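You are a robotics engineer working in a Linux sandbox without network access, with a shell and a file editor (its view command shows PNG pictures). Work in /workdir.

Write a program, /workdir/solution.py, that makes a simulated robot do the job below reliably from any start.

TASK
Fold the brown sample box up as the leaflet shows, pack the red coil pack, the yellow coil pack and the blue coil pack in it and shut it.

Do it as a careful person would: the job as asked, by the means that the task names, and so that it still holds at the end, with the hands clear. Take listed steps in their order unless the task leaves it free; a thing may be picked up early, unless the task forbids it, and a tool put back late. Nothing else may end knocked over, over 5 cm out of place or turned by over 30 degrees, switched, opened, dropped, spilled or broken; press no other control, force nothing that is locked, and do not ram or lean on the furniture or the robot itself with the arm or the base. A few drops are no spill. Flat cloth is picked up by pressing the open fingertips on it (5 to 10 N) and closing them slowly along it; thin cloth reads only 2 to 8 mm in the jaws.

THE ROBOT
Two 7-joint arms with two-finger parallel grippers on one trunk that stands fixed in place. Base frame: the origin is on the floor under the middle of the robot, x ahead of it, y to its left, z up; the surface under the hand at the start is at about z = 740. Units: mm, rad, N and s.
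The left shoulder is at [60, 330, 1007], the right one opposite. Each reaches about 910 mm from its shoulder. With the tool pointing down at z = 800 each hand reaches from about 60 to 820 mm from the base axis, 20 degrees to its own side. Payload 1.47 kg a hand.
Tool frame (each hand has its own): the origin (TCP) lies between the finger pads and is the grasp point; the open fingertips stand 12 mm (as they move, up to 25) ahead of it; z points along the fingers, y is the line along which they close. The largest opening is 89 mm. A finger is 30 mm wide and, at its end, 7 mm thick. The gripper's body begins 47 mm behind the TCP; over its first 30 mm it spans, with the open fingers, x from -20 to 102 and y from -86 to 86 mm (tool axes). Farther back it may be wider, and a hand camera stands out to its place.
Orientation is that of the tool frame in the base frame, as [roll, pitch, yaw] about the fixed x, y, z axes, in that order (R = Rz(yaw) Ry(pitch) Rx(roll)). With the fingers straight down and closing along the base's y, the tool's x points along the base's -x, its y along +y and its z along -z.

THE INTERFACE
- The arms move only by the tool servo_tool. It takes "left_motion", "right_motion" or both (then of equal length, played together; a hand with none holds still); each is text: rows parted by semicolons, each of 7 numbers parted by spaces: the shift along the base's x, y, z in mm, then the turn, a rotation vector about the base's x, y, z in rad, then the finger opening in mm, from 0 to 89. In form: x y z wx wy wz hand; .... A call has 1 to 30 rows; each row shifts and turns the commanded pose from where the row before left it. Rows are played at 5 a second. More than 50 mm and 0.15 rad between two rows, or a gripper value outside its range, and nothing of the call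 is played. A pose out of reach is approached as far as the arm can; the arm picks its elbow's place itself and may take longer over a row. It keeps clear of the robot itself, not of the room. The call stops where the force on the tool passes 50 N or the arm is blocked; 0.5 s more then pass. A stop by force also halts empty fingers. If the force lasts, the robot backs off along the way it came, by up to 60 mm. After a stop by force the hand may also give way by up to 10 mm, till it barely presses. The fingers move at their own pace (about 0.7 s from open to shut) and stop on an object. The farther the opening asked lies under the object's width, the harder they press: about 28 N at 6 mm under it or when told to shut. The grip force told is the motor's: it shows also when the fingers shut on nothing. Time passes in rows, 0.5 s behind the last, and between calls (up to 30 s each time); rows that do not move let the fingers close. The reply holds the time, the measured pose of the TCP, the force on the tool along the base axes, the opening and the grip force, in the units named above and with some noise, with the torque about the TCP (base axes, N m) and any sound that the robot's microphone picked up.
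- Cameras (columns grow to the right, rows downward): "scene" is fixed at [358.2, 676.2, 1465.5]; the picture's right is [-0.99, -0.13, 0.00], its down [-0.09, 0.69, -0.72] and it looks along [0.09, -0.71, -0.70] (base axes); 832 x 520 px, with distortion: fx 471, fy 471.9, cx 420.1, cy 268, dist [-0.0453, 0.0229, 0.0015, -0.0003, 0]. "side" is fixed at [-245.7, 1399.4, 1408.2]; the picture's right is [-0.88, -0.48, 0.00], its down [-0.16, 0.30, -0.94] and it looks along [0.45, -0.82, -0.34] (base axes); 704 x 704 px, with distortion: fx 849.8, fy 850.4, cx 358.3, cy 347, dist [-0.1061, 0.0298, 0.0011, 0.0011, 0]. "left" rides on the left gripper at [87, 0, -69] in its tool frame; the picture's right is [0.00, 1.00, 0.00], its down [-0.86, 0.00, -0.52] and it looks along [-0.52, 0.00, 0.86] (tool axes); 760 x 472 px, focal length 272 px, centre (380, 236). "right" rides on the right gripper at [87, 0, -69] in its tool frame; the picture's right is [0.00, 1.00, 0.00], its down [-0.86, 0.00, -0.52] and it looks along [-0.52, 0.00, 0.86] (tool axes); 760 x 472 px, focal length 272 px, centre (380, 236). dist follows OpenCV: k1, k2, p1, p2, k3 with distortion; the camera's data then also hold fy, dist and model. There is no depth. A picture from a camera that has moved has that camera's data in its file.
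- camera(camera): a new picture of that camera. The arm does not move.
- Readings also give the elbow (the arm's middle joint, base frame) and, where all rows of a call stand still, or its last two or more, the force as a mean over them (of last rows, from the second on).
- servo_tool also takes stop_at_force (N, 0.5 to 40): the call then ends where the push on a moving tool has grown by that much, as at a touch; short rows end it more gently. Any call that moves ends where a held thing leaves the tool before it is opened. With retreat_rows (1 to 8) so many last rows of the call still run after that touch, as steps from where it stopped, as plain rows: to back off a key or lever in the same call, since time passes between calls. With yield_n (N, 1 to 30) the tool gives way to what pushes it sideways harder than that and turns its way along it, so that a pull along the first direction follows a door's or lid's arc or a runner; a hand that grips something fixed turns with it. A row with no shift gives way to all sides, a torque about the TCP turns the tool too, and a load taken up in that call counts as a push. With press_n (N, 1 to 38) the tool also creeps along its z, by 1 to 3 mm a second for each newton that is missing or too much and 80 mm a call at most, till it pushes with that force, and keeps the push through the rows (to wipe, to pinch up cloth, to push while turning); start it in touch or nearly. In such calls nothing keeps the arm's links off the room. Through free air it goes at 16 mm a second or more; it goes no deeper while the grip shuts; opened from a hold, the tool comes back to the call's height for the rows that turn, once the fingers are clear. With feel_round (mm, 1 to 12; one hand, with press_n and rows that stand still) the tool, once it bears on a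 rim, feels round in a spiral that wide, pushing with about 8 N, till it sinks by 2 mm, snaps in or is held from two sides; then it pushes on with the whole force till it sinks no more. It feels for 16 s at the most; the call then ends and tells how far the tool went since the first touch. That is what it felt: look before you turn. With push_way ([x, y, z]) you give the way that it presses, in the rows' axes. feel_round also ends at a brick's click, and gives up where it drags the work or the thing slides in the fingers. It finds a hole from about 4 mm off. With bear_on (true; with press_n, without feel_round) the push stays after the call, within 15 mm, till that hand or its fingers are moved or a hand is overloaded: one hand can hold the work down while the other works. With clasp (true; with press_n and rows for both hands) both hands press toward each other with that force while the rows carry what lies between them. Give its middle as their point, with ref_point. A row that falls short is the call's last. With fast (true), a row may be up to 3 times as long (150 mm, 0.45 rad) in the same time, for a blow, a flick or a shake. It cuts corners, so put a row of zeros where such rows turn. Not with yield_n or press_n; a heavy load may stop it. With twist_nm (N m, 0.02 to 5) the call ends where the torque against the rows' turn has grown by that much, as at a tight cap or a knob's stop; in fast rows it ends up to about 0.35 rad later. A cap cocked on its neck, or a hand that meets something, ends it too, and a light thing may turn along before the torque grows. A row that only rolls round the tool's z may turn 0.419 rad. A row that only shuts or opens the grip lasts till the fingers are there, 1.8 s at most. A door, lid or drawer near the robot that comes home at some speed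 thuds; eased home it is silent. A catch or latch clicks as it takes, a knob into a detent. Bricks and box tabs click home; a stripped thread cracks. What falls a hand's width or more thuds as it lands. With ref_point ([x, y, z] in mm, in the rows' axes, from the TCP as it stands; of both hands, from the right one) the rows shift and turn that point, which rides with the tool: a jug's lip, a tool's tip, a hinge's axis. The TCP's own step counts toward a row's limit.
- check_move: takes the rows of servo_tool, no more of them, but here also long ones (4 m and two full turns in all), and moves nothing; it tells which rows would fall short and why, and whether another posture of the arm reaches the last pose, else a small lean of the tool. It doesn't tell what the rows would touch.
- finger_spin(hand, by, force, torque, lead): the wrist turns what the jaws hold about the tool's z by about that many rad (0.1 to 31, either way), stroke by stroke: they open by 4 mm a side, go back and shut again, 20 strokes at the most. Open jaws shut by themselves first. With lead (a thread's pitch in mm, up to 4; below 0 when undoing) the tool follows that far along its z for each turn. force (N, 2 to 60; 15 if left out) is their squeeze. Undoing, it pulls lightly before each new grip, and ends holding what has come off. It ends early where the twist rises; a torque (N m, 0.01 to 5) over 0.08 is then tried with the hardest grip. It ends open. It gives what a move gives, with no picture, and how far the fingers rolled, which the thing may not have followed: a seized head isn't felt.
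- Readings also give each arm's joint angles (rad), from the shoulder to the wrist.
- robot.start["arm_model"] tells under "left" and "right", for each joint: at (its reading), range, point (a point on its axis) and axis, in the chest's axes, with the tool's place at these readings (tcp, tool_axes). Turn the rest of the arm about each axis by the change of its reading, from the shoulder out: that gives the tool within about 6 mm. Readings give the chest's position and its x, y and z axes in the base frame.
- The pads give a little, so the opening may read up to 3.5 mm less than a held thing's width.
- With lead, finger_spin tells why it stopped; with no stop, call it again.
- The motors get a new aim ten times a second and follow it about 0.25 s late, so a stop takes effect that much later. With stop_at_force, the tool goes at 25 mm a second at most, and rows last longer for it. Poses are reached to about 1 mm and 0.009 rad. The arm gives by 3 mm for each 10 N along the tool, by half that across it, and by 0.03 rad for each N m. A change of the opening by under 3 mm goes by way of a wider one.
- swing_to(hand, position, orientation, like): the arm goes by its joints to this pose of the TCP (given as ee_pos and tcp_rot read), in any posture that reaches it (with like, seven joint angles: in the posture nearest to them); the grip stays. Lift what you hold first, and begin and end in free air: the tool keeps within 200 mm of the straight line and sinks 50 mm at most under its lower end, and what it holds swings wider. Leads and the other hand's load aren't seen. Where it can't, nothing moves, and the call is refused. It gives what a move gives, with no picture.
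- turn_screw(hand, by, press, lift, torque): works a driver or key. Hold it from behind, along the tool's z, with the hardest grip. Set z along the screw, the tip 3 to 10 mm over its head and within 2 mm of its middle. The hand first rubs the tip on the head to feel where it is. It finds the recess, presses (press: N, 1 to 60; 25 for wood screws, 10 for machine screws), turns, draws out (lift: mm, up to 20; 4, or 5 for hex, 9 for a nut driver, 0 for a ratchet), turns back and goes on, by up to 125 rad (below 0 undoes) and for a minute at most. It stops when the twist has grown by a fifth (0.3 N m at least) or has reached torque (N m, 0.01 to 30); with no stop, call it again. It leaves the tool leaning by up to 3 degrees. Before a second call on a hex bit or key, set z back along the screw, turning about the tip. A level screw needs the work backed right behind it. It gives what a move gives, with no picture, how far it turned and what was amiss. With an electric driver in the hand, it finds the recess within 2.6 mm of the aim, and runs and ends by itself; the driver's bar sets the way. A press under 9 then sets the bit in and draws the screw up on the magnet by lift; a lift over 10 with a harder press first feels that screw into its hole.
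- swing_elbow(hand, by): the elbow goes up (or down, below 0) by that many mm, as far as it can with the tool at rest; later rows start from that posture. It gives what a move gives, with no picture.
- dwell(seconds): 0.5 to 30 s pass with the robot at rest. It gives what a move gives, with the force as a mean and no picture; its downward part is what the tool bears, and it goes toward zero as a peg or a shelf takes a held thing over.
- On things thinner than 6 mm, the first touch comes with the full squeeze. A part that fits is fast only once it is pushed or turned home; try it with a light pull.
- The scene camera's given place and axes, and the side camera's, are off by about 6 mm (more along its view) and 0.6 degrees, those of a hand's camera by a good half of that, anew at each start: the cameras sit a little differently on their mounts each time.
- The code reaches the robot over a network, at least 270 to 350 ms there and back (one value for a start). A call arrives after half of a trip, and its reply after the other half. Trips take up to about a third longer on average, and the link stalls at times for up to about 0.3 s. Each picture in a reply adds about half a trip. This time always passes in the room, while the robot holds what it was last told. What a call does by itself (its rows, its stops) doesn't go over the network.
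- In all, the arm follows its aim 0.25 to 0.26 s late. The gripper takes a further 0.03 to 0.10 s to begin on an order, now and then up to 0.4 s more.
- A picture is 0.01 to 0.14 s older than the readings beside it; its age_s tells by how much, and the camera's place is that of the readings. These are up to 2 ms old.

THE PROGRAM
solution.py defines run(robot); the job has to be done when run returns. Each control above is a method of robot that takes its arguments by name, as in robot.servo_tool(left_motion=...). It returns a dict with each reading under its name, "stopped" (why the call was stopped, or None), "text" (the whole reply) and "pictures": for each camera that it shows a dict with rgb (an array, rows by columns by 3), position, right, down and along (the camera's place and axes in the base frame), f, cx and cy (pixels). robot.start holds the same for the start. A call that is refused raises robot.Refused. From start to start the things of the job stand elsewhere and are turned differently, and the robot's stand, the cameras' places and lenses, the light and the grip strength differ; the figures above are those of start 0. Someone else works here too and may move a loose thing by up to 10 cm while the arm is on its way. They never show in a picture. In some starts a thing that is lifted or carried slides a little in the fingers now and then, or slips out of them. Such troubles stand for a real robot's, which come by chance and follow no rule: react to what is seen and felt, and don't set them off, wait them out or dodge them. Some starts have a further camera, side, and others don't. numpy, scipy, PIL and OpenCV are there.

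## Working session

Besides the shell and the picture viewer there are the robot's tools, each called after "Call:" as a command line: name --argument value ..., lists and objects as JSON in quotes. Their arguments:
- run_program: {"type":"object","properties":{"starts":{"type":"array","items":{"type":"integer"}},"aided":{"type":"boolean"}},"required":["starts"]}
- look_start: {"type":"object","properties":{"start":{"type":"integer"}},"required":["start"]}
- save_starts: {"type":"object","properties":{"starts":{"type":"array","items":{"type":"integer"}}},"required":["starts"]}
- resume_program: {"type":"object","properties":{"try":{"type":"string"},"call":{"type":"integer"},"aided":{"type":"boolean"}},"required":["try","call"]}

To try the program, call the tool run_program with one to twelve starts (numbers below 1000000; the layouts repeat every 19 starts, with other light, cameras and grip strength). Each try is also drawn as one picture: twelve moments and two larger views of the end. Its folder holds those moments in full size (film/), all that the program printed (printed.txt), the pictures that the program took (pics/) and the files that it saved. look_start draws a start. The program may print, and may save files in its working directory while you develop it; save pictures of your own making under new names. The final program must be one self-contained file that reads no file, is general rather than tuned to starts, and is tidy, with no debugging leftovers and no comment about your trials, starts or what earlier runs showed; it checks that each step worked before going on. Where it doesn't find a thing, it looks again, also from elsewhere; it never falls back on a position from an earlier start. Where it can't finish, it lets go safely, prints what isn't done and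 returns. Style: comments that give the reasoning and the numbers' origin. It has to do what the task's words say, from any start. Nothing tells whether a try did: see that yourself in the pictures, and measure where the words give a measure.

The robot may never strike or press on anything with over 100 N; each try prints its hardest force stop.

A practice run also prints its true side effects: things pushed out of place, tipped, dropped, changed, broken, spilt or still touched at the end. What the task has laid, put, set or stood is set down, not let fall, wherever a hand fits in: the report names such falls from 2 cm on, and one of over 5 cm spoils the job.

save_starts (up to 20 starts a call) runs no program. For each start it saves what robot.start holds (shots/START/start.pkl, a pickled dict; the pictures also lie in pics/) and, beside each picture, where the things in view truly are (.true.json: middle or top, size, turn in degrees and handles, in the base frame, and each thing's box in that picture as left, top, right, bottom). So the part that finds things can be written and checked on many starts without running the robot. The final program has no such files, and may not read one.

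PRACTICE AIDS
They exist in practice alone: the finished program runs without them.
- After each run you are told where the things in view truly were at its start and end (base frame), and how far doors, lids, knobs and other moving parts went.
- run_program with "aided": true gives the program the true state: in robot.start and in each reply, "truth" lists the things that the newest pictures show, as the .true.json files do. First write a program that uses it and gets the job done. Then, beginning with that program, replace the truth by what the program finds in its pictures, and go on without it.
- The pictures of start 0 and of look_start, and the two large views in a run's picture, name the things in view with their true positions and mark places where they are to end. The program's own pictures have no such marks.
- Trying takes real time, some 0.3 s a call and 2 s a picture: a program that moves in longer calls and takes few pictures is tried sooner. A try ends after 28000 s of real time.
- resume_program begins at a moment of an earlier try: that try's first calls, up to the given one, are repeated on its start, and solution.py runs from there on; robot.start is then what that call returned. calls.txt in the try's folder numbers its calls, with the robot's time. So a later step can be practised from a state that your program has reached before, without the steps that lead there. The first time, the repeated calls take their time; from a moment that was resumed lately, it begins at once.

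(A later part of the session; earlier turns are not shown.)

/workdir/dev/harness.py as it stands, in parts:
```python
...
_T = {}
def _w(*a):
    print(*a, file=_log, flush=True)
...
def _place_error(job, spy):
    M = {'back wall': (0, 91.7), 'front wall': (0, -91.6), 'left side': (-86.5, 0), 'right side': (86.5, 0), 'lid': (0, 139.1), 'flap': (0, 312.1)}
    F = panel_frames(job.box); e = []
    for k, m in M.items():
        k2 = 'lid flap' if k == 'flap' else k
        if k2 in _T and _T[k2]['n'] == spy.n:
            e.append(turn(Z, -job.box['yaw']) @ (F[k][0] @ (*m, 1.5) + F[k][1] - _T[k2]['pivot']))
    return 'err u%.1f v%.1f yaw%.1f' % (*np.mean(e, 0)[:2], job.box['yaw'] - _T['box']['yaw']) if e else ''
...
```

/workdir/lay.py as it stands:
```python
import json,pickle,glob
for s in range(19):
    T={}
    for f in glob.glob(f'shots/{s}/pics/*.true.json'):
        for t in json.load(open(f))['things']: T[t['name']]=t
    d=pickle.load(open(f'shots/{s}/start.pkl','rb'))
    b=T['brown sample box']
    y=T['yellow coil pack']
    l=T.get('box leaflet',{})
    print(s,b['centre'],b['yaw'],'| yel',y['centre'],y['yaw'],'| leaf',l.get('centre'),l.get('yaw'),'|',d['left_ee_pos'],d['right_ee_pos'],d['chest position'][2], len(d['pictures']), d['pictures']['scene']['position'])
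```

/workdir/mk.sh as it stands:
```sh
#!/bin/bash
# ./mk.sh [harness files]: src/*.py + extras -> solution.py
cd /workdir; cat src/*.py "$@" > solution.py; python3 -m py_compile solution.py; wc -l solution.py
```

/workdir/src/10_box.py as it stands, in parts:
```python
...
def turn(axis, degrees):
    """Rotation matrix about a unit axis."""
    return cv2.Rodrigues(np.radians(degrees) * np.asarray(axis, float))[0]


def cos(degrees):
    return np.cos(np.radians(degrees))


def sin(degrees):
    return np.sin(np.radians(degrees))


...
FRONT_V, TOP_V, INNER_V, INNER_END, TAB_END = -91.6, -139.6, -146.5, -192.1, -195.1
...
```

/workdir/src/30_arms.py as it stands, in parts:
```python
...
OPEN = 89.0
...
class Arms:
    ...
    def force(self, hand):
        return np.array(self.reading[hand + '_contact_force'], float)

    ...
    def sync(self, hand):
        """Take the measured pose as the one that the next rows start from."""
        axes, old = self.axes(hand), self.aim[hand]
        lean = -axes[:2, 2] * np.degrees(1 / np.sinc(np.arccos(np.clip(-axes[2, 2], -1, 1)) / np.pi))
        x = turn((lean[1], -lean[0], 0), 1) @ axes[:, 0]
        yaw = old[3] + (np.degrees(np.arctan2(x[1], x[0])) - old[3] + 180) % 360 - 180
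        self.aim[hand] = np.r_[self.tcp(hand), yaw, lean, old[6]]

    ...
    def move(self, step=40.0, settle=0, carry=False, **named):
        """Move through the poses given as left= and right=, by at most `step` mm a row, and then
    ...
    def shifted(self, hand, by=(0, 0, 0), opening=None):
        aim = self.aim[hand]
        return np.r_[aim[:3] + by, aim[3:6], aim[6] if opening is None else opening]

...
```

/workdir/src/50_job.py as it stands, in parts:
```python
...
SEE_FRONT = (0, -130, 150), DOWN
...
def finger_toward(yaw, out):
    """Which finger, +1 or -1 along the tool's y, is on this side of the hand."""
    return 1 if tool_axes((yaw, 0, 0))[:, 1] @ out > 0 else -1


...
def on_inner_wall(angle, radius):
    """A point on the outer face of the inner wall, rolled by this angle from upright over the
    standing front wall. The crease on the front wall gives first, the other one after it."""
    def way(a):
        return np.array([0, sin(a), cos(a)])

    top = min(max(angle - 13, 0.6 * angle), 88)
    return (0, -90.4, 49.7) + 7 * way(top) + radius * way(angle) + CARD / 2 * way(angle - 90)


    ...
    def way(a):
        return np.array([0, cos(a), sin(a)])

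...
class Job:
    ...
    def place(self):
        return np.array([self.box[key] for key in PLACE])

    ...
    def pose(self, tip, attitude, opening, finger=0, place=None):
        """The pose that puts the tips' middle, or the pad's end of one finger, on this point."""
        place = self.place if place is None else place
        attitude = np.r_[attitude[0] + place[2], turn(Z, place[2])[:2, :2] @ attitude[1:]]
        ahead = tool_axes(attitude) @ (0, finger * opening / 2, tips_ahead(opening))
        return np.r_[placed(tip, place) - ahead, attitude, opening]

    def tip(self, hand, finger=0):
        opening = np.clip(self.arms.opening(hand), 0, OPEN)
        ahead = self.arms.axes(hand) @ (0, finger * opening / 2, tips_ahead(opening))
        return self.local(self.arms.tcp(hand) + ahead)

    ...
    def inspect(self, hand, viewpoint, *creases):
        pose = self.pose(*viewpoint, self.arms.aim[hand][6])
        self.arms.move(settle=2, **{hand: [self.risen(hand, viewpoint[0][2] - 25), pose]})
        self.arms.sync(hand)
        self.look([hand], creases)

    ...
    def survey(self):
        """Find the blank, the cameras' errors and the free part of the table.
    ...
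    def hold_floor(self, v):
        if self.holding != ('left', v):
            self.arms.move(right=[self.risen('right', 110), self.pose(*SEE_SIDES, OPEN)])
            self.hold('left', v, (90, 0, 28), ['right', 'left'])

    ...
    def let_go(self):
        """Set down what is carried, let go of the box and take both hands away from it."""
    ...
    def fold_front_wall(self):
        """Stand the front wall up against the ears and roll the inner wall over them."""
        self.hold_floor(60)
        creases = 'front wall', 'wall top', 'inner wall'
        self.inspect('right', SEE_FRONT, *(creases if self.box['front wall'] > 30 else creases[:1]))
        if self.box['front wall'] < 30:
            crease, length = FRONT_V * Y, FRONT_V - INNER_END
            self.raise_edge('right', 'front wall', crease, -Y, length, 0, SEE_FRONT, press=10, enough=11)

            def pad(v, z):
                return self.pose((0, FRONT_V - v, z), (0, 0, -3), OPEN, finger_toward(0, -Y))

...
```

```bash
cd /workdir && for r in 028_start21 028_start26 028_start20 028_start23 028_start34; do echo == $r; awk '/fold_front_ears|fold_ears/{f=1} /fold_front_wall/{exit} f' runs/$r/log.txt | grep -E "pluck|LOOK" | grep -v "pluck:93[45]" | cut -c1-130 | sed 's/ lfe=.*//; s/lbe=.*//' | head -50; done
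```

```text
== 028_start21
LOOK 100 t208 r (406.3 127.4 0.4) (197, 2) err u-1.1 v-0.1 yaw0.4 rs=86.8 rfe=88.4 | 
LOOK 108 t227 r (406.7 127.4 0.4) (184, 3) err u-0.7 v-0.1 yaw0.4 ls=87.6
LOOK 114 t234 rl (405.8 127.4 0.3) (359, 9) err u-0.6 v-0.1 yaw0.3  | 
LOOK 120 t248 r (406.1 127.6 0.4) (243, 3) err u-0.5 v0.0 yaw0.4 fw=1.0 | 
  125 t256 pluck:936 r(0.9,-152.9,2.7) F(-0.4,0.1,3.8) o89 | 
  126 t258 pluck:938 r(1.6,-148.9,2.3) F(0.2,-3.5,4.9) o89 | 
  127 t260 pluck:942 r(1.7,-146.1,9.0) F(0.5,-8.9,0.4) o89 | fw=2 iw=2 
  128 t265 pluck:947 r(0.7,-83.2,75.1) F(0.5,0.3,0.0) o88 | fw=1 
  129 t267 pluck:949 r(-0.0,-162.5,73.9) F(-0.2,-0.5,-0.4) o88 | fw=1 
LOOK 131 t269 r (406.5 128.1 0.2) (245, 3) err u-1.0 v0.5 yaw0.2 fw=1.2 | fw=1 
  136 t278 pluck:936 r(-0.0,-153.8,2.9) F(-0.7,-0.4,-0.1) o88 | fw=1 
  137 t280 pluck:938 r(0.5,-146.9,2.5) F(1.3,-4.0,1.1) o89 | 
  138 t282 pluck:942 r(0.5,-146.1,10.3) F(1.4,-10.4,0.4) o89 | fw=2 iw=3 
  139 t286 pluck:947 r(-0.2,-78.6,75.4) F(-0.1,0.3,0.2) o88 | 
  140 t288 pluck:949 r(-0.3,-161.2,76.7) F(-0.1,0.5,0.7) o88 | 
LOOK 142 t290 r (406.7 128.3 0.1) (242, 3) err u-1.1 v0.1 yaw0.1 fw=0.9 | 
  147 t299 pluck:936 r(0.0,-153.4,2.2) F(-1.2,-0.4,3.3) o89 | 
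  148 t301 pluck:938 r(1.1,-148.5,2.4) F(-0.3,-3.9,5.0) o89 | 
  149 t303 pluck:942 r(1.0,-146.7,8.3) F(0.7,-9.7,0.2) o89 | fw=1 iw=2 
  150 t307 pluck:947 r(-0.2,-84.5,75.1) F(0.7,0.4,0.4) o88 | fw=1 iw=-1 
  151 t310 pluck:949 r(1.1,-162.4,75.6) F(-0.1,0.2,-0.1) o88 | fw=1 iw=-1 
LOOK 153 t312 r (407.4 128.3 -0.0) (246, 3) err u-0.4 v0.2 yaw-0.0 fw=0.7 | fw=1 iw=-1 
  158 t320 pluck:936 r(-0.5,-152.7,2.0) F(-1.3,0.1,4.5) o89 | fw=1 iw=-1 
  159 t322 pluck:938 r(-0.0,-148.4,2.1) F(-1.1,-4.5,4.8) o89 | fw=1 iw=-1 
  160 t324 pluck:942 r(0.0,-146.7,7.8) F(0.9,-10.5,0.7) o89 | fw=2 iw=1 
  161 t329 pluck:947 r(-0.4,-83.0,75.5) F(0.1,0.5,0.2) o88 | fw=1 
  162 t331 pluck:949 r(-0.5,-161.8,76.2) F(-0.7,-0.3,-0.3) o88 | fw=1 
LOOK 164 t333 r (407.4 128.5 -0.2) (244, 3) err u-0.9 v0.1 yaw-0.2 fw=1.1 | fw=1 
  169 t342 pluck:936 r(1.4,-152.2,3.2) F(0.1,0.3,-1.1) o88 | fw=1 
  170 t343 pluck:938 r(1.7,-147.0,2.4) F(0.4,-4.8,-0.6) o89 | 
  171 t345 pluck:942 r(1.9,-146.2,11.1) F(0.6,-9.9,0.4) o89 | fw=3 iw=2 
  172 t350 pluck:947 r(0.9,-85.9,75.3) F(-0.7,0.4,0.7) o88 | fw=1 
  173 t352 pluck:949 r(0.2,-161.1,75.3) F(0.1,0.2,0.2) o88 | fw=1 
LOOK 175 t354 r (407.6 128.3 -0.2) (244, 3) err u-0.8 v-0.2 yaw-0.2 fw=1.2 | fw=1 
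LOOK 184 t375 rl (406.8 128.0 -0.3) (336, 10) err u-0.7 v-0.5 yaw-0.3  | fw=1 
LOOK 190 t389 r (407.5 128.4 -0.3) (247, 3) err u-0.9 v-0.2 yaw-0.3 fw=1.4 | fw=1 
  195 t398 pluck:936 r(0.5,-152.2,2.6) F(-2.7,-0.4,3.9) o89 | fw=1 
  196 t399 pluck:938 r(1.1,-147.2,2.3) F(-0.5,-2.8,4.8) o89 | fw=1 
  197 t401 pluck:942 r(1.3,-146.3,9.5) F(-0.0,-10.9,0.1) o89 | fw=3 iw=1 
  198 t406 pluck:947 r(0.1,-83.3,74.7) F(0.3,-0.7,0.0) o89 | fw=1 iw=-1 
  199 t408 pluck:949 r(1.7,-161.4,74.3) F(0.2,-0.2,0.0) o89 | fw=1 iw=-1 
LOOK 201 t410 r (407.9 128.7 -0.4) (247, 3) err u-0.7 v0.1 yaw-0.4 fw=0.9 | fw=1 iw=-1 
  206 t419 pluck:936 r(0.5,-152.7,2.7) F(-0.8,-0.3,3.8) o89 | fw=1 iw=-1 
  207 t420 pluck:938 r(0.5,-147.1,2.8) F(-0.5,-3.4,3.2) o89 | fw=1 iw=-1 
  208 t422 pluck:942 r(0.4,-146.2,9.7) F(1.2,-10.5,0.5) o89 | fw=3 iw=1 
  209 t427 pluck:947 r(-0.7,-91.1,74.7) F(0.5,0.1,-0.3) o89 | fw=2 iw=-1 
  210 t429 pluck:949 r(0.0,-161.0,75.0) F(-0.1,-0.8,-1.0) o89 | fw=2 iw=-1 
LOOK 212 t431 r (408.7 129.6 -0.6) (244, 3) err u-0.6 v0.8 yaw0.4 fw=2.2 | fw=2 iw=-1 
  217 t440 pluck:936 r(1.2,-153.3,2.6) F(-0.6,-0.2,1.6) o89 | fw=2 iw=-1 
  218 t442 pluck:938 r(1.3,-147.6,2.3) F(0.6,-3.2,4.2) o89 | fw=2 iw=-1 
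== 028_start26
LOOK 105 t223 r (382.9 133.8 0.7) (197, 2) err u0.2 v-0.0 yaw-0.3 rs=86.8 rfe=93.0 | 
LOOK 113 t242 r (382.9 133.5 0.7) (175, 2) err u0.2 v-0.3 yaw-0.3 ls=90.3
LOOK 119 t250 rl (381.3 133.4 0.6) (330, 14) err u0.6 v-0.3 yaw-0.4  | 
LOOK 125 t264 r (381.9 133.8 0.6) (237, 2) err u0.4 v0.2 yaw-0.4 fw=0.8 | 
  130 t273 pluck:936 r(0.7,-150.4,2.4) F(-1.1,-0.3,3.9) o88 | 
  131 t275 pluck:938 r(1.0,-148.2,2.1) F(-0.3,-4.9,6.6) o89 | 
  132 t277 pluck:942 r(0.6,-145.7,8.7) F(0.9,-10.6,0.3) o89 | fw=2 iw=2 
  133 t282 pluck:947 r(-0.0,-108.1,73.8) F(0.5,-0.1,-0.6) o89 | fw=8 iw=-1 
  134 t284 pluck:949 r(-0.4,-161.0,75.1) F(-0.1,0.6,0.2) o89 | fw=8 iw=-1 
LOOK 136 t286 r (382.8 134.5 0.4) (230, 2) err u0.4 v-0.1 yaw0.4 fw=7.1 | fw=8 iw=-1 
  141 t295 pluck:936 r(-0.2,-152.4,2.6) F(-3.9,-0.9,8.0) o89 | fw=7 iw=-1 
  142 t297 pluck:938 r(0.2,-152.1,2.5) F(-2.7,-6.0,9.5) o89 | fw=6 iw=-1 
  143 t298 pluck:949 r(-0.2,-159.0,11.0) F(-0.1,-0.3,-0.5) o89 | fw=7 iw=-1 
LOOK 145 t300 r (383.2 134.5 0.4) (236, 2) err u0.6 v-0.1 yaw0.4 fw=7.0 | fw=7 iw=-1 
  150 t310 pluck:936 r(0.8,-152.5,2.1) F(-3.2,-2.0,8.9) o89 | fw=6 iw=-1 
  151 t311 pluck:938 r(0.9,-151.8,2.0) F(-2.2,-4.7,11.6) o89 | fw=5 iw=-1 
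  152 t313 pluck:949 r(-0.9,-160.1,10.5) F(0.4,-0.1,-0.3) o89 | fw=7 iw=-1 
LOOK 154 t315 r (383.3 134.6 0.3) (242, 2) err u0.5 v0.0 yaw0.3 fw=7.2 | fw=7 iw=-1 
  159 t324 pluck:936 r(-0.3,-153.0,2.6) F(-1.2,0.3,2.3) o89 | fw=7 iw=-1 
  160 t326 pluck:938 r(0.8,-148.6,2.3) F(-0.2,-2.5,4.8) o89 | fw=7 iw=-1 
  161 t328 pluck:942 r(0.5,-144.5,10.0) F(-0.8,-10.4,1.6) o89 | fw=11 iw=-1 
  162 t333 pluck:947 r(0.6,-102.9,74.9) F(1.0,-2.6,0.3) o89 | fw=45 iw=10 
  163 t335 pluck:949 r(0.0,-160.2,73.4) F(0.3,0.4,-0.1) o89 | fw=18 
LOOK 165 t337 r (383.7 134.7 0.2) (233, 2) err u0.2 v-0.0 yaw0.2 fw=18.1 | fw=18 
== 028_start20
LOOK 100 t216 r (418.5 143.3 0.6) (189, 2) err u-0.8 v0.5 yaw-0.4 rs=87.2 rfe=90.4 | 
LOOK 108 t234 r (418.3 143.3 0.6) (180, 2) err u-0.9 v0.6 yaw-0.4 ls=89.6
LOOK 114 t242 rl (416.0 143.0 0.4) (355, 25) err u-0.6 v0.3 yaw-0.6  | 
LOOK 120 t256 r (416.5 143.5 0.5) (228, 3) err u-0.8 v1.0 yaw0.5 fw=1.0 | 
  125 t266 pluck:936 r(-0.6,-153.8,3.7) F(0.4,0.7,-0.1) o88 | 
  126 t268 pluck:938 r(0.1,-144.4,5.0) F(-0.2,-2.2,3.5) o89 | 
  127 t270 pluck:949 r(0.2,-160.3,13.4) F(0.1,0.7,0.6) o89 | 
LOOK 129 t272 r (416.8 143.4 0.4) (232, 3) err u-0.8 v0.8 yaw0.4 fw=0.8 | 
  134 t281 pluck:936 r(-0.2,-152.2,2.6) F(-0.6,-0.2,2.2) o89 | 
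  135 t283 pluck:938 r(0.7,-148.6,2.2) F(-0.5,-3.2,5.3) o89 | 
  136 t285 pluck:942 r(0.6,-146.7,8.8) F(0.1,-10.2,-0.2) o89 | fw=2 iw=2 
  137 t289 pluck:947 r(0.1,-93.3,75.3) F(-0.1,0.0,0.7) o88 | fw=2 iw=-2 
  138 t292 pluck:949 r(0.5,-161.3,75.3) F(0.1,0.9,-0.4) o88 | fw=2 iw=-2 
LOOK 140 t294 r (417.3 143.9 0.3) (224, 3) err u-0.2 v0.4 yaw0.3 fw=2.9 | fw=2 iw=-2 
  144 t301 pluck:936 r(0.7,-152.6,2.6) F(-0.8,0.5,2.2) o88 | fw=2 iw=-2 
  145 t303 pluck:938 r(1.1,-147.2,2.2) F(-0.6,-4.4,4.6) o89 | fw=2 iw=-2 
  146 t305 pluck:942 r(0.8,-146.5,9.5) F(-0.2,-10.0,-0.3) o89 | fw=4 
  147 t310 pluck:947 r(0.9,-108.8,75.1) F(1.5,-3.7,2.2) o89 | fw=36 iw=13 
  148 t312 pluck:949 r(0.3,-158.5,75.9) F(1.0,0.3,0.1) o88 | fw=11 
LOOK 150 t313 r (417.3 143.8 0.1) (221, 2) err u-1.2 v0.2 yaw0.1 fw=13.1 | fw=11 
== 028_start23
LOOK 116 t243 r (417.5 127.5 0.1) (186, 2) err u0.3 v0.9 yaw0.1 rs=87.3 rfe=90.0 | 
LOOK 124 t260 r (417.4 127.5 0.0) (182, 2) err u0.1 v1.0 yaw0.0 ls=90.6
LOOK 130 t267 rl (415.6 127.6 -0.0) (305, 18) err u0.4 v1.1 yaw-0.0  | 
LOOK 136 t281 r (416.1 127.6 0.0) (215, 3) err u0.3 v0.8 yaw0.0 fw=0.6 | 
  141 t290 pluck:936 r(-0.3,-152.5,2.7) F(-1.1,-0.7,4.0) o89 | 
  142 t292 pluck:938 r(0.1,-148.7,2.3) F(0.3,-3.9,4.4) o89 | 
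  143 t294 pluck:942 r(0.2,-147.6,8.7) F(0.7,-9.1,1.6) o89 | fw=2 iw=2 
  144 t298 pluck:947 r(-0.6,-100.4,75.5) F(0.3,0.2,-0.2) o88 | fw=4 iw=-1 
  145 t300 pluck:949 r(0.4,-162.2,75.5) F(0.0,0.0,-0.6) o88 | fw=4 iw=-1 
LOOK 147 t302 r (416.4 128.0 -0.2) (216, 2) err u0.3 v0.6 yaw-0.2 fw=3.4 | fw=4 iw=-1 
  151 t310 pluck:936 r(0.4,-152.1,2.7) F(1.2,0.0,1.5) o89 | fw=4 iw=-1 
  152 t311 pluck:938 r(0.3,-148.1,2.2) F(-0.7,-4.0,3.8) o89 | fw=4 iw=-1 
  153 t313 pluck:942 r(0.3,-147.2,9.4) F(-0.6,-9.0,0.7) o89 | fw=8 iw=-1 
  154 t318 pluck:947 r(0.4,-110.3,74.7) F(0.0,-4.1,2.3) o89 | fw=39 iw=11 
  155 t320 pluck:949 r(-0.6,-159.2,74.7) F(0.2,0.0,0.6) o88 | fw=14 
LOOK 157 t322 r (417.0 128.0 -0.3) (211, 2) err u0.5 v0.4 yaw-0.3 fw=14.0 | fw=14 
== 028_start34
LOOK 96 t203 r (467.0 126.5 0.6) (192, 3) err u-0.5 v-0.1 yaw0.6 rs=85.8 rfe=88.5 | 
LOOK 102 t218 r (467.2 126.2 0.5) (179, 2) err u-0.2 v-0.4 yaw0.5 ls=89.8
LOOK 108 t225 rl (464.7 126.4 0.4) (375, 10) err u0.1 v-0.2 yaw0.4  | 
LOOK 114 t238 r (465.2 126.8 0.5) (246, 3) err u-0.4 v0.3 yaw0.5 fw=1.2 | 
  119 t247 pluck:936 r(-0.1,-153.0,2.6) F(-1.3,0.4,2.1) o89 | 
  120 t248 pluck:938 r(1.7,-147.2,2.5) F(-0.0,-4.6,4.1) o89 | 
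  121 t250 pluck:942 r(1.6,-146.1,8.6) F(1.1,-9.5,0.3) o89 | fw=2 iw=2 
  122 t255 pluck:947 r(0.4,-97.3,75.4) F(0.3,-0.2,0.3) o89 | fw=4 iw=-2 
  123 t257 pluck:949 r(0.4,-162.4,75.6) F(-1.6,0.3,0.2) o89 | fw=4 iw=-2 
LOOK 125 t259 r (466.1 127.3 0.3) (244, 2) err u0.2 v0.1 yaw0.3 fw=4.5 | fw=4 iw=-2 
  129 t267 pluck:936 r(0.2,-153.1,2.5) F(-0.6,0.5,1.4) o89 | fw=4 iw=-2 
  130 t268 pluck:938 r(0.4,-146.6,2.3) F(-0.9,-3.7,3.2) o89 | fw=4 iw=-2 
  131 t270 pluck:942 r(0.4,-145.3,9.4) F(-0.8,-9.5,1.5) o89 | fw=6 
  132 t275 pluck:947 r(0.9,-104.0,75.6) F(-0.6,-2.5,2.0) o89 | fw=40 iw=12 
  133 t277 pluck:949 r(-0.7,-158.8,75.2) F(-0.6,0.0,0.2) o89 | fw=14 
LOOK 135 t279 r (466.4 127.4 0.1) (236, 2) err u0.2 v0.1 yaw0.1 fw=16.2 | fw=14 
```

```bash
cd /workdir && python3 lay.py 2>/dev/null | cut -c1-150; grep -h "SURVEY" runs/02[78]*/log.txt | sed 's/\[.*workable/ workable/' | cut -c1-100; ls runs | tail -12; grep -n "press" dev/front.py | head -20; grep -E "pluck:94[27]" runs/027*/log.txt runs/025*/log.txt | grep -E "r\(-?[0-9]\.[0-9],-" | cut -c1-120 | sed 's/lbe.*//' | head -30
```

```text
0 [401.0, 12.0, 741.0] -7.0 | yel [503.0, -308.0, 757.0] 64.0 | leaf None None | [389.6, 40.6, 1082.6] [428.0, -448.9, 1035.4] 1006.9 4 [ 358.2  676.2
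1 [414.0, 152.0, 741.0] -31.0 | yel [514.0, -166.0, 757.0] -90.0 | leaf None None | [436.6, 153.3, 1069.1] [468.4, -228.4, 973.3] 1007.0 4 [  95.  113
2 [420.0, 192.0, 741.0] 15.0 | yel [493.0, -198.0, 757.0] 66.0 | leaf [718.0, 156.0, 873.0] -84.0 | [438.7, 147.1, 1016.4] [463.5, -170.3, 1001.9] 100
3 [472.0, 227.0, 741.0] 31.0 | yel [563.0, -160.0, 757.0] 56.0 | leaf None None | [371.1, 125.4, 1078.6] [408.8, -216.9, 1062.1] 1007.1 4 [ 249.7  713
4 [421.0, 64.0, 741.0] 29.0 | yel [608.0, -224.0, 757.0] -131.0 | leaf None None | [446.1, 123.5, 1041.8] [486.8, -259.6, 997.2] 1006.9 4 [  35.7  736
5 [469.0, 231.0, 741.0] 31.0 | yel [445.0, -133.0, 757.0] 32.0 | leaf None None | [402.6, 228.3, 1039.0] [558.2, -183.5, 974.6] 1006.9 4 [ 261.1 -343.
6 [419.0, 110.0, 741.0] -14.0 | yel [477.0, -232.0, 757.0] 40.0 | leaf None None | [379.7, 96.3, 1081.0] [470.6, -274.1, 974.5] 1007.1 4 [ -51.8 -376.
7 [439.0, 64.0, 741.0] -12.0 | yel [606.0, -293.0, 757.0] -7.0 | leaf [694.0, 94.0, 873.0] -96.0 | [457.5, 70.8, 1038.7] [451.6, -356.2, 995.2] 1007.0
8 [465.0, 137.0, 741.0] -14.0 | yel [588.0, -254.0, 757.0] -116.0 | leaf [730.0, 96.0, 873.0] -95.0 | [446.4, 122.5, 1044.5] [409.8, -215.2, 1072.7] 1
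9 [468.0, 164.0, 741.0] 15.0 | yel [600.0, -154.0, 757.0] -148.0 | leaf None None | [411.9, 210.8, 1041.2] [433.9, -160.9, 1040.5] 1006.9 4 [ 490.6  8
10 [550.0, 43.0, 741.0] 29.0 | yel [461.0, -238.0, 757.0] -18.0 | leaf None None | [440.6, 140.9, 983.0] [407.1, -220.5, 1078.9] 1006.9 4 [ 782.7  464
11 [488.0, 240.0, 741.0] 33.0 | yel [456.0, -172.0, 757.0] -128.0 | leaf None None | [409.5, 215.9, 1082.5] [440.6, -141.4, 1014.8] 1007.1 4 [  53.9  
12 [354.0, 6.0, 741.0] 9.0 | yel [381.0, -302.0, 757.0] 85.0 | leaf [663.0, 198.0, 873.0] -98.0 | [524.0, -14.1, 999.9] [478.8, -451.5, 990.2] 1007.0 
13 [438.0, 199.0, 741.0] -13.0 | yel [516.0, -154.0, 757.0] -70.0 | leaf [708.0, 184.0, 873.0] -89.0 | [490.8, 210.4, 988.2] [437.8, -150.5, 1050.1] 1
14 [356.0, 130.0, 741.0] 10.0 | yel [394.0, -269.0, 757.0] -38.0 | leaf [693.0, 147.0, 873.0] -94.0 | [443.4, 133.1, 1023.7] [453.2, -315.1, 1028.0] 1
15 [527.0, 96.0, 741.0] -11.0 | yel [511.0, -234.0, 757.0] -170.0 | leaf None None | [449.9, 108.8, 1051.2] [544.5, -360.7, 1038.3] 1006.9 4 [  94.6 -
16 [411.0, 236.0, 741.0] -30.0 | yel [495.0, -180.0, 757.0] 156.0 | leaf None None | [430.4, 170.4, 1074.6] [428.8, -173.8, 1064.3] 1007.0 4 [ 161.1  
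17 [491.0, 174.0, 741.0] 14.0 | yel [491.0, -198.0, 757.0] 67.0 | leaf None None | [447.4, 118.1, 1059.9] [412.4, -209.6, 1018.8] 1007.0 4 [  39.3  77
18 [370.0, 82.0, 741.0] -18.0 | yel [367.0, -286.0, 757.0] -165.0 | leaf None None | [388.9, 45.4, 1082.6] [429.5, -292.0, 1042.3] 1007.1 4 [ 186.1  6
SURVEY  workable False [468. 128.   0.]
SURVEY  workable False [462. 184.   0.]
SURVEY  workable False [414. 128.   0.]
SURVEY  workable False [414. 144.   0.]
SURVEY  workable False [402. 128.   0.]
SURVEY  workable False [414. 128.   0.]
SURVEY  workable False [378. 136.   0.]
SURVEY  workable False [462. 128.   0.]
SURVEY  workable False [450. 200.   0.]
026_start6
026_start8
027_start10
027_start3
027_start5
027_start8
028_start20
028_start21
028_start23
028_start26
028_start34
028_start5
27:    g.lift_edge(h, H, out, L, 0, press=10, upto=45); g.truth_frame()
runs/027_start10/log.txt:  126 t270 pluck:942 r(0.6,-94.4,74.9) F(0.1,0.3,0.2) o89 | fw=2 iw=-2 
runs/027_start10/log.txt:  137 t292 pluck:942 r(0.3,-107.4,74.9) F(0.1,-3.7,1.6) o89 | fw=36 iw=13 
runs/027_start3/log.txt:  149 t313 pluck:942 r(1.2,-110.3,76.2) F(-0.4,-5.8,3.9) o89 | fw=34 iw=14 
runs/027_start3/log.txt:  160 t334 pluck:942 r(0.6,-96.7,74.8) F(0.2,-1.6,-0.1) o89 | fw=50 iw=8 
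runs/027_start8/log.txt:  125 t256 pluck:942 r(0.7,-105.6,74.9) F(-0.3,-0.7,-0.4) o88 | fw=5 iw=-1 
runs/027_start8/log.txt:  135 t276 pluck:942 r(1.0,-106.3,75.1) F(-0.6,-3.7,1.6) o89 | fw=42 iw=11 
```

```bash
cd /workdir && cat > dev/e9.py <<'EOF'

def _edge():
    a, b, c = (_T[k]['now'] for k in ('front wall', 'wall top', 'inner wall'))
    return 1.5 + 48 * sin(a) + 7 * sin(a + b) + 45.6 * sin(a + b + c) - 1.5 * cos(a + b + c), (a, b, c)
def _run(robot):
    job = Job(robot); job.survey(); job.hold_floor(60); job.inspect('right', SEE_FRONT, 'front wall')
    _w([k for k in _T])
    A = job.arms; hand = 'right'; crease, out, length = FRONT_V * Y, -Y, FRONT_V - INNER_END
    finger = finger_toward(0, out); inward = [float(c) for c in job.way(-out)]
    def rep(tag):
        t = job.tip(hand, finger); z, ang = _edge(); f = turn(Z, -job.box['yaw']) @ A.force(hand)
        _w('X %s tip v%.1f z%.1f edge %.1f slip %.1f ang %.1f %.1f %.1f F %.1f %.1f' % (tag, t[1], t[2], z, t[2] - z, *ang, f[1], f[2]))
    def arc(h):
        return job.way(Z * h - out * h * h / 180)
    for press, lean, step, stages in ((10, 3, 1.7, (3, 6, 10, 14, 18, 22, 26)), (16, 3, 1.7, (3, 6, 10, 14, 18, 22, 26)), (10, 3, 1.7, (24,)), (16, 3, 1.7, (24,)), (22, 3, 1.7, (24,)),
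                              (10, 3, 6, (24,)), (16, 3, 6, (24,)), (16, 0, 3, (24,)), (16, -4, 3, (24,))):
        _w('X ==', press, lean, step)
        def beside(gap, height):
            return job.pose(crease + out * (length + gap) + Z * height, (0, *(lean * out[:2])), OPEN, finger)
        A.move(right=beside(8, 40)); A.place(right=beside(5, 12))
        A.move(step=3, settle=2, right=beside(5, -0.6))
        A.move(settle=3, press_n=5, push_way=inward, right=beside(1, -0.6)); rep('touch')
        old = 0
        for h in stages:
            A.move(press_n=press, push_way=inward, right=[A.shifted(hand, arc(x) - arc(old)) for x in np.linspace(old, h, 1 + max(1, round((h - old) / step)))[1:]]); old = h; rep(h)
            if _edge()[0] < 0.5 * h - 2: break
        else:
            A.move(settle=14, press_n=press, push_way=inward, right=A.shifted(hand)); rep('3s')
        A.move(step=15, settle=2, right=beside(14, max(12, job.tip(hand, finger)[2]))); A.sync(hand)
        job.inspect('right', SEE_FRONT, 'front wall'); rep('after')
    job.let_go()
EOF
./mk.sh dev/harness.py dev/e9.py
```

```text
1516 solution.py
```

Call:
run_program --starts '[6,14]' --aided true

```text
start 6: the program ran to its end; ended at 277 s after 142 calls; force stops 0; side effects: none; picture: runs/029_start6/film.png
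truly, at the start (base frame, mm): brown sample box middle [419.0, 110.0, 741.0], turned -14.0 degrees; red coil pack middle [522.0, -280.0, 757.0], turned 45.0 degrees; brown sample box inside top [419.0, 111.0, 743.0], turned -14.0 degrees; yellow coil pack middle [477.0, -232.0, 757.0], turned 40.0 degrees; blue coil pack middle [432.0, -184.0, 757.0], turned 44.0 degrees; sample board middle [477.0, -232.0, 743.0], turned 43.0 degrees; brown sample box inner wall middle [377.0, -55.0, 741.0], turned to 0.0 degrees (shut 90.0, open 0.0); brown sample box right front ear middle [497.0, -31.0, 741.0], turned to -0.0 degrees (shut 90.0, open 0.0); brown sample box left side middle [311.0, 137.0, 741.0], turned to 0.0 degrees (shut 90.0, open 0.0); brown sample box wall top middle [384.0, -29.0, 741.0], turned to -0.0 degrees (shut 90.0, open 0.0); brown sample box front wall middle [391.0, -3.0, 741.0], turned to -0.0 degrees (shut 90.0, open 0.0); brown sample box left front ear middle [283.0, 23.0, 741.0], turned to -0.0 degrees (shut 90.0, open 0.0); brown sample box back wall middle [447.0, 222.0, 741.0], turned to -0.0 degrees (shut 90.0, open 0.0); brown sample box right side middle [526.0, 83.0, 741.0], turned to 0.0 degrees (shut 90.0, open 0.0); brown sample box left back ear middle [340.0, 248.0, 741.0], turned to 0.0 degrees (shut 90.0, open 0.0); brown sample box right back ear middle [554.0, 195.0, 741.0], turned to 0.0 degrees (shut 90.0, open 0.0)
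truly, at the end (base frame, mm): brown sample box middle [420.0, 113.0, 741.0], turned -15.0 degrees; red coil pack middle [522.0, -280.0, 757.0], turned 45.0 degrees; brown sample box inside top [420.0, 115.0, 743.0], turned -15.0 degrees; yellow coil pack middle [477.0, -232.0, 757.0], turned 40.0 degrees; blue coil pack middle [432.0, -184.0, 757.0], turned 44.0 degrees; brown sample box lid flap middle [506.0, 434.0, 742.0], turned to 0.0 degrees (shut 90.0, open 0.0); sample board middle [477.0, -232.0, 743.0], turned 43.0 degrees; brown sample box lid middle [478.0, 332.0, 742.0], turned to -0.0 degrees (shut 90.0, open 0.0); brown sample box inner wall middle [375.0, -50.0, 746.0], turned to 7.8 degrees (shut 90.0, open 0.0); brown sample box right lid wing middle [576.0, 309.0, 742.0], turned to -0.0 degrees (shut 90.0, open 0.0); brown sample box left lid wing middle [382.0, 361.0, 742.0], turned to -0.0 degrees (shut 90.0, open 0.0); brown sample box wall top middle [382.0, -25.0, 742.0], turned to 1.0 degrees (shut 90.0, open 0.0); brown sample box front wall middle [389.0, 2.0, 742.0], turned to 0.6 degrees (shut 90.0, open 0.0); brown sample box right front ear middle [496.0, -29.0, 742.0], turned to 0.0 degrees (shut 90.0, open 0.0); brown sample box left front ear middle [282.0, 29.0, 742.0], turned to 0.0 degrees (shut 90.0, open 0.0); brown sample box back wall middle [450.0, 225.0, 742.0], turned to 0.0 degrees (shut 90.0, open 0.0)
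truly, parts that move: brown sample box inner wall turns from 90 (shut) to 0 (open) degrees: 0 at the start, 0 to 21.6 on the way, 7.8 at the end; brown sample box right front ear turns from 90 (shut) to 0 (open) degrees: -0 at the start, -0 to -0 on the way, 0 at the end; brown sample box left side turns from 90 (shut) to 0 (open) degrees: 0 at the start, 0 to 0.2 on the way, 0.2 at the end; brown sample box wall top turns from 90 (shut) to 0 (open) degrees: -0 at the start, -0 to 13.9 on the way, 1 at the end; brown sample box front wall turns from 90 (shut) to 0 (open) degrees: -0 at the start, -0.1 to 5.3 on the way, 0.6 at the end; brown sample box left front ear turns from 90 (shut) to 0 (open) degrees: -0 at the start, -0 to -0 on the way, 0 at the end; brown sample box back wall turns from 90 (shut) to 0 (open) degrees: -0 at the start, -0 to 0.3 on the way, 0 at the end; brown sample box right side turns from 90 (shut) to 0 (open) degrees: 0 at the start, 0 to 0.2 on the way, 0.2 at the end
t=277 iw=8 wt=1

start 14: the program ran to its end; ended at 324 s after 154 calls; force stops 0; side effects: none; picture: runs/029_start14/film.png
truly, at the start (base frame, mm): brown sample box middle [356.0, 130.0, 741.0], turned 10.0 degrees; red coil pack middle [355.0, -323.0, 757.0], turned -33.0 degrees; brown sample box inside top [355.0, 132.0, 743.0], turned 10.0 degrees; yellow coil pack middle [394.0, -269.0, 757.0], turned -38.0 degrees; blue coil pack middle [432.0, -215.0, 757.0], turned -34.0 degrees; brown sample box right side middle [465.0, 149.0, 741.0], turned to 0.0 degrees (shut 90.0, open 0.0); sample board middle [394.0, -269.0, 743.0], turned -35.0 degrees; brown sample box right front ear middle [484.0, 33.0, 741.0], turned to -0.0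 degrees (shut 90.0, open 0.0); brown sample box right back ear middle [445.0, 262.0, 741.0], turned to 0.0 degrees (shut 90.0, open 0.0); brown sample box front wall middle [375.0, 16.0, 741.0], turned to -0.0 degrees (shut 90.0, open 0.0); box leaflet middle [693.0, 147.0, 873.0], turned -94.0 degrees; brown sample box back wall middle [336.0, 245.0, 741.0], turned to -0.0 degrees (shut 90.0, open 0.0); brown sample box wall top middle [379.0, -11.0, 741.0], turned to -0.0 degrees (shut 90.0, open 0.0); brown sample box inner wall middle [384.0, -37.0, 741.0], turned to 0.0 degrees (shut 90.0, open 0.0); brown sample box left side middle [246.0, 112.0, 741.0], turned to 0.0 degrees (shut 90.0, open 0.0); brown sample box left front ear middle [266.0, -4.0, 741.0], turned to -0.0 degrees (shut 90.0, open 0.0)
truly, at the end (base frame, mm): brown sample box middle [357.0, 131.0, 741.0], turned 9.0 degrees; red coil pack middle [355.0, -323.0, 757.0], turned -33.0 degrees; brown sample box inside top [357.0, 133.0, 743.0], turned 9.0 degrees; yellow coil pack middle [394.0, -269.0, 757.0], turned -38.0 degrees; blue coil pack middle [432.0, -215.0, 757.0], turned -34.0 degrees; sample board middle [394.0, -269.0, 743.0], turned -35.0 degrees; brown sample box lid flap middle [304.0, 459.0, 742.0], turned to 0.0 degrees (shut 90.0, open 0.0); brown sample box inner wall middle [382.0, -25.0, 762.0], turned to 59.8 degrees (shut 90.0, open 0.0); brown sample box lid middle [321.0, 354.0, 742.0], turned to -0.0 degrees (shut 90.0, open 0.0); brown sample box right lid wing middle [420.0, 374.0, 742.0], turned to -0.0 degrees (shut 90.0, open 0.0); brown sample box left lid wing middle [221.0, 342.0, 742.0], turned to -0.0 degrees (shut 90.0, open 0.0); brown sample box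 wall top middle [380.0, -10.0, 742.0], turned to -1.2 degrees (shut 90.0, open 0.0); brown sample box front wall middle [375.0, 17.0, 742.0], turned to 0.4 degrees (shut 90.0, open 0.0); brown sample box right front ear middle [485.0, 33.0, 742.0], turned to 0.0 degrees (shut 90.0, open 0.0); brown sample box left front ear middle [267.0, -2.0, 742.0], turned to 0.0 degrees (shut 90.0, open 0.0); brown sample box back wall middle [338.0, 245.0, 741.0], turned to 0.0 degrees (shut 90.0, open 0.0)
truly, parts that move: brown sample box right side turns from 90 (shut) to 0 (open) degrees: 0 at the start, 0 to 0.2 on the way, 0.2 at the end; brown sample box right front ear turns from 90 (shut) to 0 (open) degrees: -0 at the start, -0 to -0 on the way, 0 at the end; brown sample box right back ear turns from 90 (shut) to 0 (open) degrees: 0 at the start, 0 to 0.3 on the way, 0.3 at the end; brown sample box front wall turns from 90 (shut) to 0 (open) degrees: -0 at the start, -0.1 to 9.3 on the way, 0.4 at the end; brown sample box back wall turns from 90 (shut) to 0 (open) degrees: -0 at the start, -0 to 0.3 on the way, 0 at the end; brown sample box wall top turns from 90 (shut) to 0 (open) degrees: -0 at the start, -1.2 to 14.8 on the way, -1.2 at the end; brown sample box inner wall turns from 90 (shut) to 0 (open) degrees: 0 at the start, 0 to 141 on the way, 59.8 at the end; brown sample box left side turns from 90 (shut) to 0 (open) degrees: 0 at the start, 0 to 0.2 on the way, 0.2 at the end
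t=324 iw=60 wt=-1
```

```bash
cd /workdir && for s in 6 14; do echo "#### $s"; grep "^X" runs/029_start$s/log.txt | cut -c3-; done
```

```text
#### 6
== 10 3 1.7
touch tip v-191.6 z0.3 edge 0.0 slip 0.3 ang -0.0 -0.0 -0.0 F -4.5 4.4
3 tip v-191.4 z0.5 edge 0.2 slip 0.3 ang 0.1 -0.0 -0.0 F -8.1 -0.3
6 tip v-191.1 z3.7 edge 3.1 slip 0.5 ang 1.0 0.9 0.7 F -10.0 0.2
10 tip v-190.9 z7.6 edge 7.1 slip 0.4 ang 1.9 2.3 2.1 F -9.2 0.5
14 tip v-190.4 z10.9 edge 10.5 slip 0.4 ang 2.2 4.0 3.8 F -10.3 1.0
18 tip v-189.2 z15.3 edge 15.1 slip 0.2 ang 3.5 5.4 5.1 F -9.8 0.9
22 tip v-188.4 z19.8 edge 19.5 slip 0.3 ang 4.4 7.2 6.7 F -8.1 2.0
26 tip v-186.9 z23.9 edge 23.6 slip 0.3 ang 5.0 9.1 8.6 F -9.2 1.3
3s tip v-186.7 z23.7 edge 23.5 slip 0.2 ang 4.7 9.3 8.9 F -10.0 1.6
after tip v-174.5 z150.9 edge 0.5 slip 150.4 ang 0.1 0.1 0.3 F 0.5 0.0
== 16 3 1.7
touch tip v-194.8 z0.2 edge 0.5 slip -0.3 ang 0.1 0.1 0.3 F -4.9 7.1
3 tip v-191.2 z0.3 edge 0.5 slip -0.2 ang 0.1 0.1 0.3 F -10.7 3.3
6 tip v-190.9 z0.9 edge 1.0 slip -0.2 ang 0.3 0.3 0.3 F -13.8 0.1
10 tip v-190.3 z5.0 edge 5.1 slip -0.1 ang 0.5 2.5 2.4 F -15.2 -0.2
14 tip v-189.5 z8.6 edge 8.7 slip -0.0 ang 0.5 4.5 4.6 F -15.4 0.8
18 tip v-187.9 z13.3 edge 13.5 slip -0.2 ang -0.0 7.9 8.0 F -15.5 3.2
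22 tip v-186.1 z18.6 edge 18.6 slip -0.1 ang -0.0 11.0 11.1 F -15.3 3.1
26 tip v-184.6 z21.9 edge 22.3 slip -0.4 ang -0.0 13.4 13.4 F -14.3 3.4
3s tip v-183.4 z23.1 edge 23.3 slip -0.2 ang -0.0 13.9 14.2 F -15.8 4.7
after tip v-176.5 z149.7 edge 1.0 slip 148.8 ang 0.4 0.1 0.2 F 0.7 0.6
== 10 3 1.7
touch tip v-191.4 z0.2 edge 0.4 slip -0.2 ang 0.1 0.1 0.2 F -5.8 2.8
24 tip v-187.8 z22.8 edge 23.0 slip -0.2 ang 5.3 8.4 7.9 F -10.1 1.1
3s tip v-187.5 z23.0 edge 23.0 slip -0.0 ang 4.6 9.1 8.7 F -10.8 2.1
after tip v-174.7 z152.5 edge 0.8 slip 151.7 ang 0.2 0.2 0.3 F -0.3 0.3
== 16 3 1.7
touch tip v-191.9 z0.3 edge 0.6 slip -0.3 ang 0.1 0.2 0.3 F -3.7 4.8
24 tip v-186.4 z20.8 edge 21.2 slip -0.5 ang -0.0 12.7 12.7 F -15.4 2.5
3s tip v-185.9 z21.9 edge 22.3 slip -0.5 ang -0.0 13.3 13.5 F -15.6 4.4
after tip v-175.2 z150.0 edge 0.5 slip 149.5 ang -0.0 0.2 0.4 F -1.0 0.1
== 22 3 1.7
touch tip v-191.5 z0.3 edge 0.3 slip -0.0 ang -0.0 0.1 0.3 F -4.1 1.3
24 tip v-183.2 z23.4 edge 23.4 slip -0.0 ang -0.1 13.6 14.9 F -20.9 7.0
3s tip v-182.1 z23.8 edge 24.2 slip -0.4 ang -0.1 13.6 16.0 F -21.7 9.1
after tip v-176.5 z150.0 edge 2.8 slip 147.2 ang -0.0 0.2 3.3 F 0.2 0.1
== 10 3 6
touch tip v-191.9 z0.4 edge 2.8 slip -2.4 ang -0.0 0.2 3.3 F -3.9 3.9
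24 tip v-187.8 z22.0 edge 23.9 slip -2.0 ang 5.3 7.6 10.1 F -8.4 0.9
3s tip v-187.2 z22.0 edge 24.4 slip -2.4 ang 4.1 9.0 11.8 F -9.8 2.2
after tip v-173.6 z151.6 edge 3.8 slip 147.8 ang 0.4 0.4 3.4 F -0.4 0.4
== 16 3 6
touch tip v-191.5 z0.3 edge 3.0 slip -2.7 ang -0.0 0.3 3.4 F -5.4 3.3
24 tip v-185.5 z23.7 edge 26.2 slip -2.5 ang 1.4 13.1 15.9 F -11.5 2.3
3s tip v-183.7 z24.9 edge 28.0 slip -3.1 ang -0.1 13.6 21.6 F -15.9 7.0
after tip v-174.6 z151.3 edge 6.0 slip 145.3 ang 0.0 0.3 7.2 F 0.2 0.6
== 16 0 3
touch tip v-191.6 z0.5 edge 6.1 slip -5.6 ang -0.0 0.4 7.2 F -4.3 3.0
24 tip v-191.2 z4.0 edge 9.5 slip -5.5 ang -0.0 2.3 9.3 F -2.8 3.1
after tip v-174.6 z149.3 edge 7.4 slip 141.9 ang -0.0 1.2 7.9 F -0.3 -0.1
== 16 -4 3
touch tip v-191.3 z4.2 edge 6.3 slip -2.1 ang -0.1 0.5 7.6 F -4.9 14.6
24 tip v-190.4 z10.4 edge 13.1 slip -2.7 ang 0.5 4.0 10.9 F -2.6 2.8
3s tip v-189.9 z11.0 edge 13.5 slip -2.5 ang -0.1 4.4 12.2 F -16.6 10.3
after tip v-173.2 z148.9 edge 8.9 slip 140.1 ang 1.0 1.0 7.8 F 0.1 -0.3
#### 14
== 10 3 1.7
touch tip v-191.2 z0.4 edge 0.0 slip 0.4 ang -0.0 -0.0 -0.0 F -4.0 2.6
3 tip v-191.1 z1.0 edge 0.5 slip 0.4 ang 0.3 -0.0 -0.0 F -9.5 -0.2
6 tip v-191.1 z4.2 edge 3.6 slip 0.6 ang 1.0 1.1 1.0 F -10.0 0.3
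10 tip v-190.6 z8.1 edge 7.6 slip 0.4 ang 1.7 2.8 2.6 F -10.1 0.7
14 tip v-189.9 z11.8 edge 11.5 slip 0.3 ang 2.5 4.3 4.0 F -9.4 0.9
18 tip v-189.0 z16.7 edge 16.3 slip 0.4 ang 3.5 6.1 5.8 F -9.8 2.5
22 tip v-188.1 z20.4 edge 20.1 slip 0.3 ang 4.5 7.4 7.0 F -9.5 1.1
26 tip v-186.5 z24.9 edge 24.8 slip 0.1 ang 5.5 9.3 8.8 F -9.0 1.8
3s tip v-186.3 z24.9 edge 24.7 slip 0.2 ang 5.2 9.6 9.1 F -9.7 1.1
after tip v-173.0 z150.5 edge 0.9 slip 149.6 ang 0.3 0.2 0.2 F 0.2 0.7
== 16 3 1.7
touch tip v-194.3 z0.3 edge 0.9 slip -0.6 ang 0.3 0.2 0.2 F -3.2 4.0
3 tip v-191.1 z0.7 edge 0.9 slip -0.2 ang 0.3 0.2 0.2 F -8.0 1.0
6 tip v-190.9 z2.2 edge 2.7 slip -0.5 ang 1.1 0.5 0.4 F -13.8 1.0
10 tip v-190.4 z6.1 edge 6.6 slip -0.5 ang 1.4 2.5 2.3 F -16.0 0.4
14 tip v-189.6 z10.2 edge 10.9 slip -0.7 ang 1.4 5.0 4.9 F -16.6 1.9
18 tip v-188.0 z15.4 edge 16.1 slip -0.7 ang 1.1 8.4 8.3 F -14.1 1.5
22 tip v-186.6 z19.5 edge 20.2 slip -0.6 ang 1.1 10.9 10.8 F -15.1 3.5
26 tip v-184.6 z23.8 edge 24.3 slip -0.5 ang 0.5 14.2 14.1 F -13.2 3.5
3s tip v-183.7 z24.8 edge 25.3 slip -0.5 ang -0.1 14.8 16.2 F -15.5 4.3
after tip v-173.5 z148.3 edge 2.3 slip 146.0 ang -0.0 0.1 2.8 F 0.8 -0.3
== 10 3 1.7
touch tip v-191.4 z0.4 edge 2.1 slip -1.7 ang -0.0 0.0 2.7 F -5.9 0.8
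24 tip v-186.8 z23.9 edge 25.6 slip -1.7 ang 5.4 8.7 10.8 F -8.5 1.6
3s tip v-186.4 z24.0 edge 25.7 slip -1.8 ang 4.6 9.6 11.8 F -11.6 2.1
after tip v-173.4 z154.2 edge 2.8 slip 151.3 ang 0.1 0.3 3.0 F 0.3 -0.4
== 16 3 1.7
touch tip v-195.0 z0.4 edge 2.8 slip -2.5 ang 0.1 0.3 3.0 F -4.5 4.7
24 tip v-185.8 z20.8 edge 23.3 slip -2.5 ang -0.0 12.6 15.6 F -14.1 3.3
3s tip v-185.3 z21.7 edge 24.1 slip -2.4 ang -0.1 12.9 16.7 F -16.4 3.4
after tip v-173.3 z151.6 edge 4.3 slip 147.3 ang 0.1 0.4 4.7 F -0.1 0.5
== 22 3 1.7
touch tip v-190.8 z1.0 edge 3.4 slip -2.5 ang 0.1 -0.0 4.1 F -5.9 0.8
24 tip v-180.7 z27.3 edge 30.4 slip -3.1 ang -0.1 13.3 25.5 F -17.5 9.0
3s tip v-126.2 z25.7 edge 40.5 slip -14.8 ang 7.7 11.0 121.5 F -4.5 0.7
after tip v-172.0 z149.7 edge 42.9 slip 106.8 ang 1.1 1.4 61.1 F -0.3 0.2
== 10 3 6
touch tip v-188.4 z0.2 edge 42.9 slip -42.8 ang 1.1 1.4 61.1 F -3.8 5.3
24 tip v-169.8 z24.0 edge 42.8 slip -18.7 ang 1.0 1.4 61.1 F -0.7 -0.1
3s tip v-131.6 z24.3 edge 43.2 slip -18.9 ang 4.2 7.9 116.2 F -4.8 0.8
after tip v-173.3 z151.1 edge 43.1 slip 108.1 ang 0.8 1.4 62.6 F -0.3 0.8
== 16 3 6
touch tip v-192.9 z0.4 edge 43.0 slip -42.6 ang 0.8 1.3 62.6 F -2.6 5.5
24 tip v-166.1 z22.8 edge 43.0 slip -20.2 ang 0.8 1.3 62.6 F -0.3 0.3
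3s tip v-113.6 z23.1 edge 28.1 slip -5.0 ang 3.6 8.2 141.0 F -2.8 0.9
after tip v-175.5 z152.3 edge 45.2 slip 107.1 ang -0.0 1.4 72.9 F 1.0 -0.1
== 16 0 3
touch tip v-188.4 z0.5 edge 45.2 slip -44.7 ang -0.0 1.4 72.9 F -1.2 2.3
24 tip v-141.5 z22.9 edge 52.2 slip -29.3 ang 6.6 3.9 97.1 F -3.1 -0.1
3s tip v-88.3 z22.9 edge 46.3 slip -23.4 ang 0.3 0.8 77.8 F 0.4 -0.7
after tip v-173.0 z146.9 edge 39.6 slip 107.3 ang 0.4 -1.2 58.7 F 0.6 0.9
== 16 -4 3
touch tip v-182.0 z1.5 edge 39.5 slip -38.0 ang 0.0 -0.4 58.7 F -3.6 5.1
24 tip v-138.7 z23.0 edge 51.3 slip -28.3 ang 9.3 4.7 105.6 F -4.4 -0.1
3s tip v-78.7 z23.7 edge 46.9 slip -23.2 ang 0.8 0.4 78.4 F 0.3 -0.1
after tip v-172.7 z152.8 edge 40.1 slip 112.8 ang 0.4 -1.2 59.8 F -0.3 0.3
```

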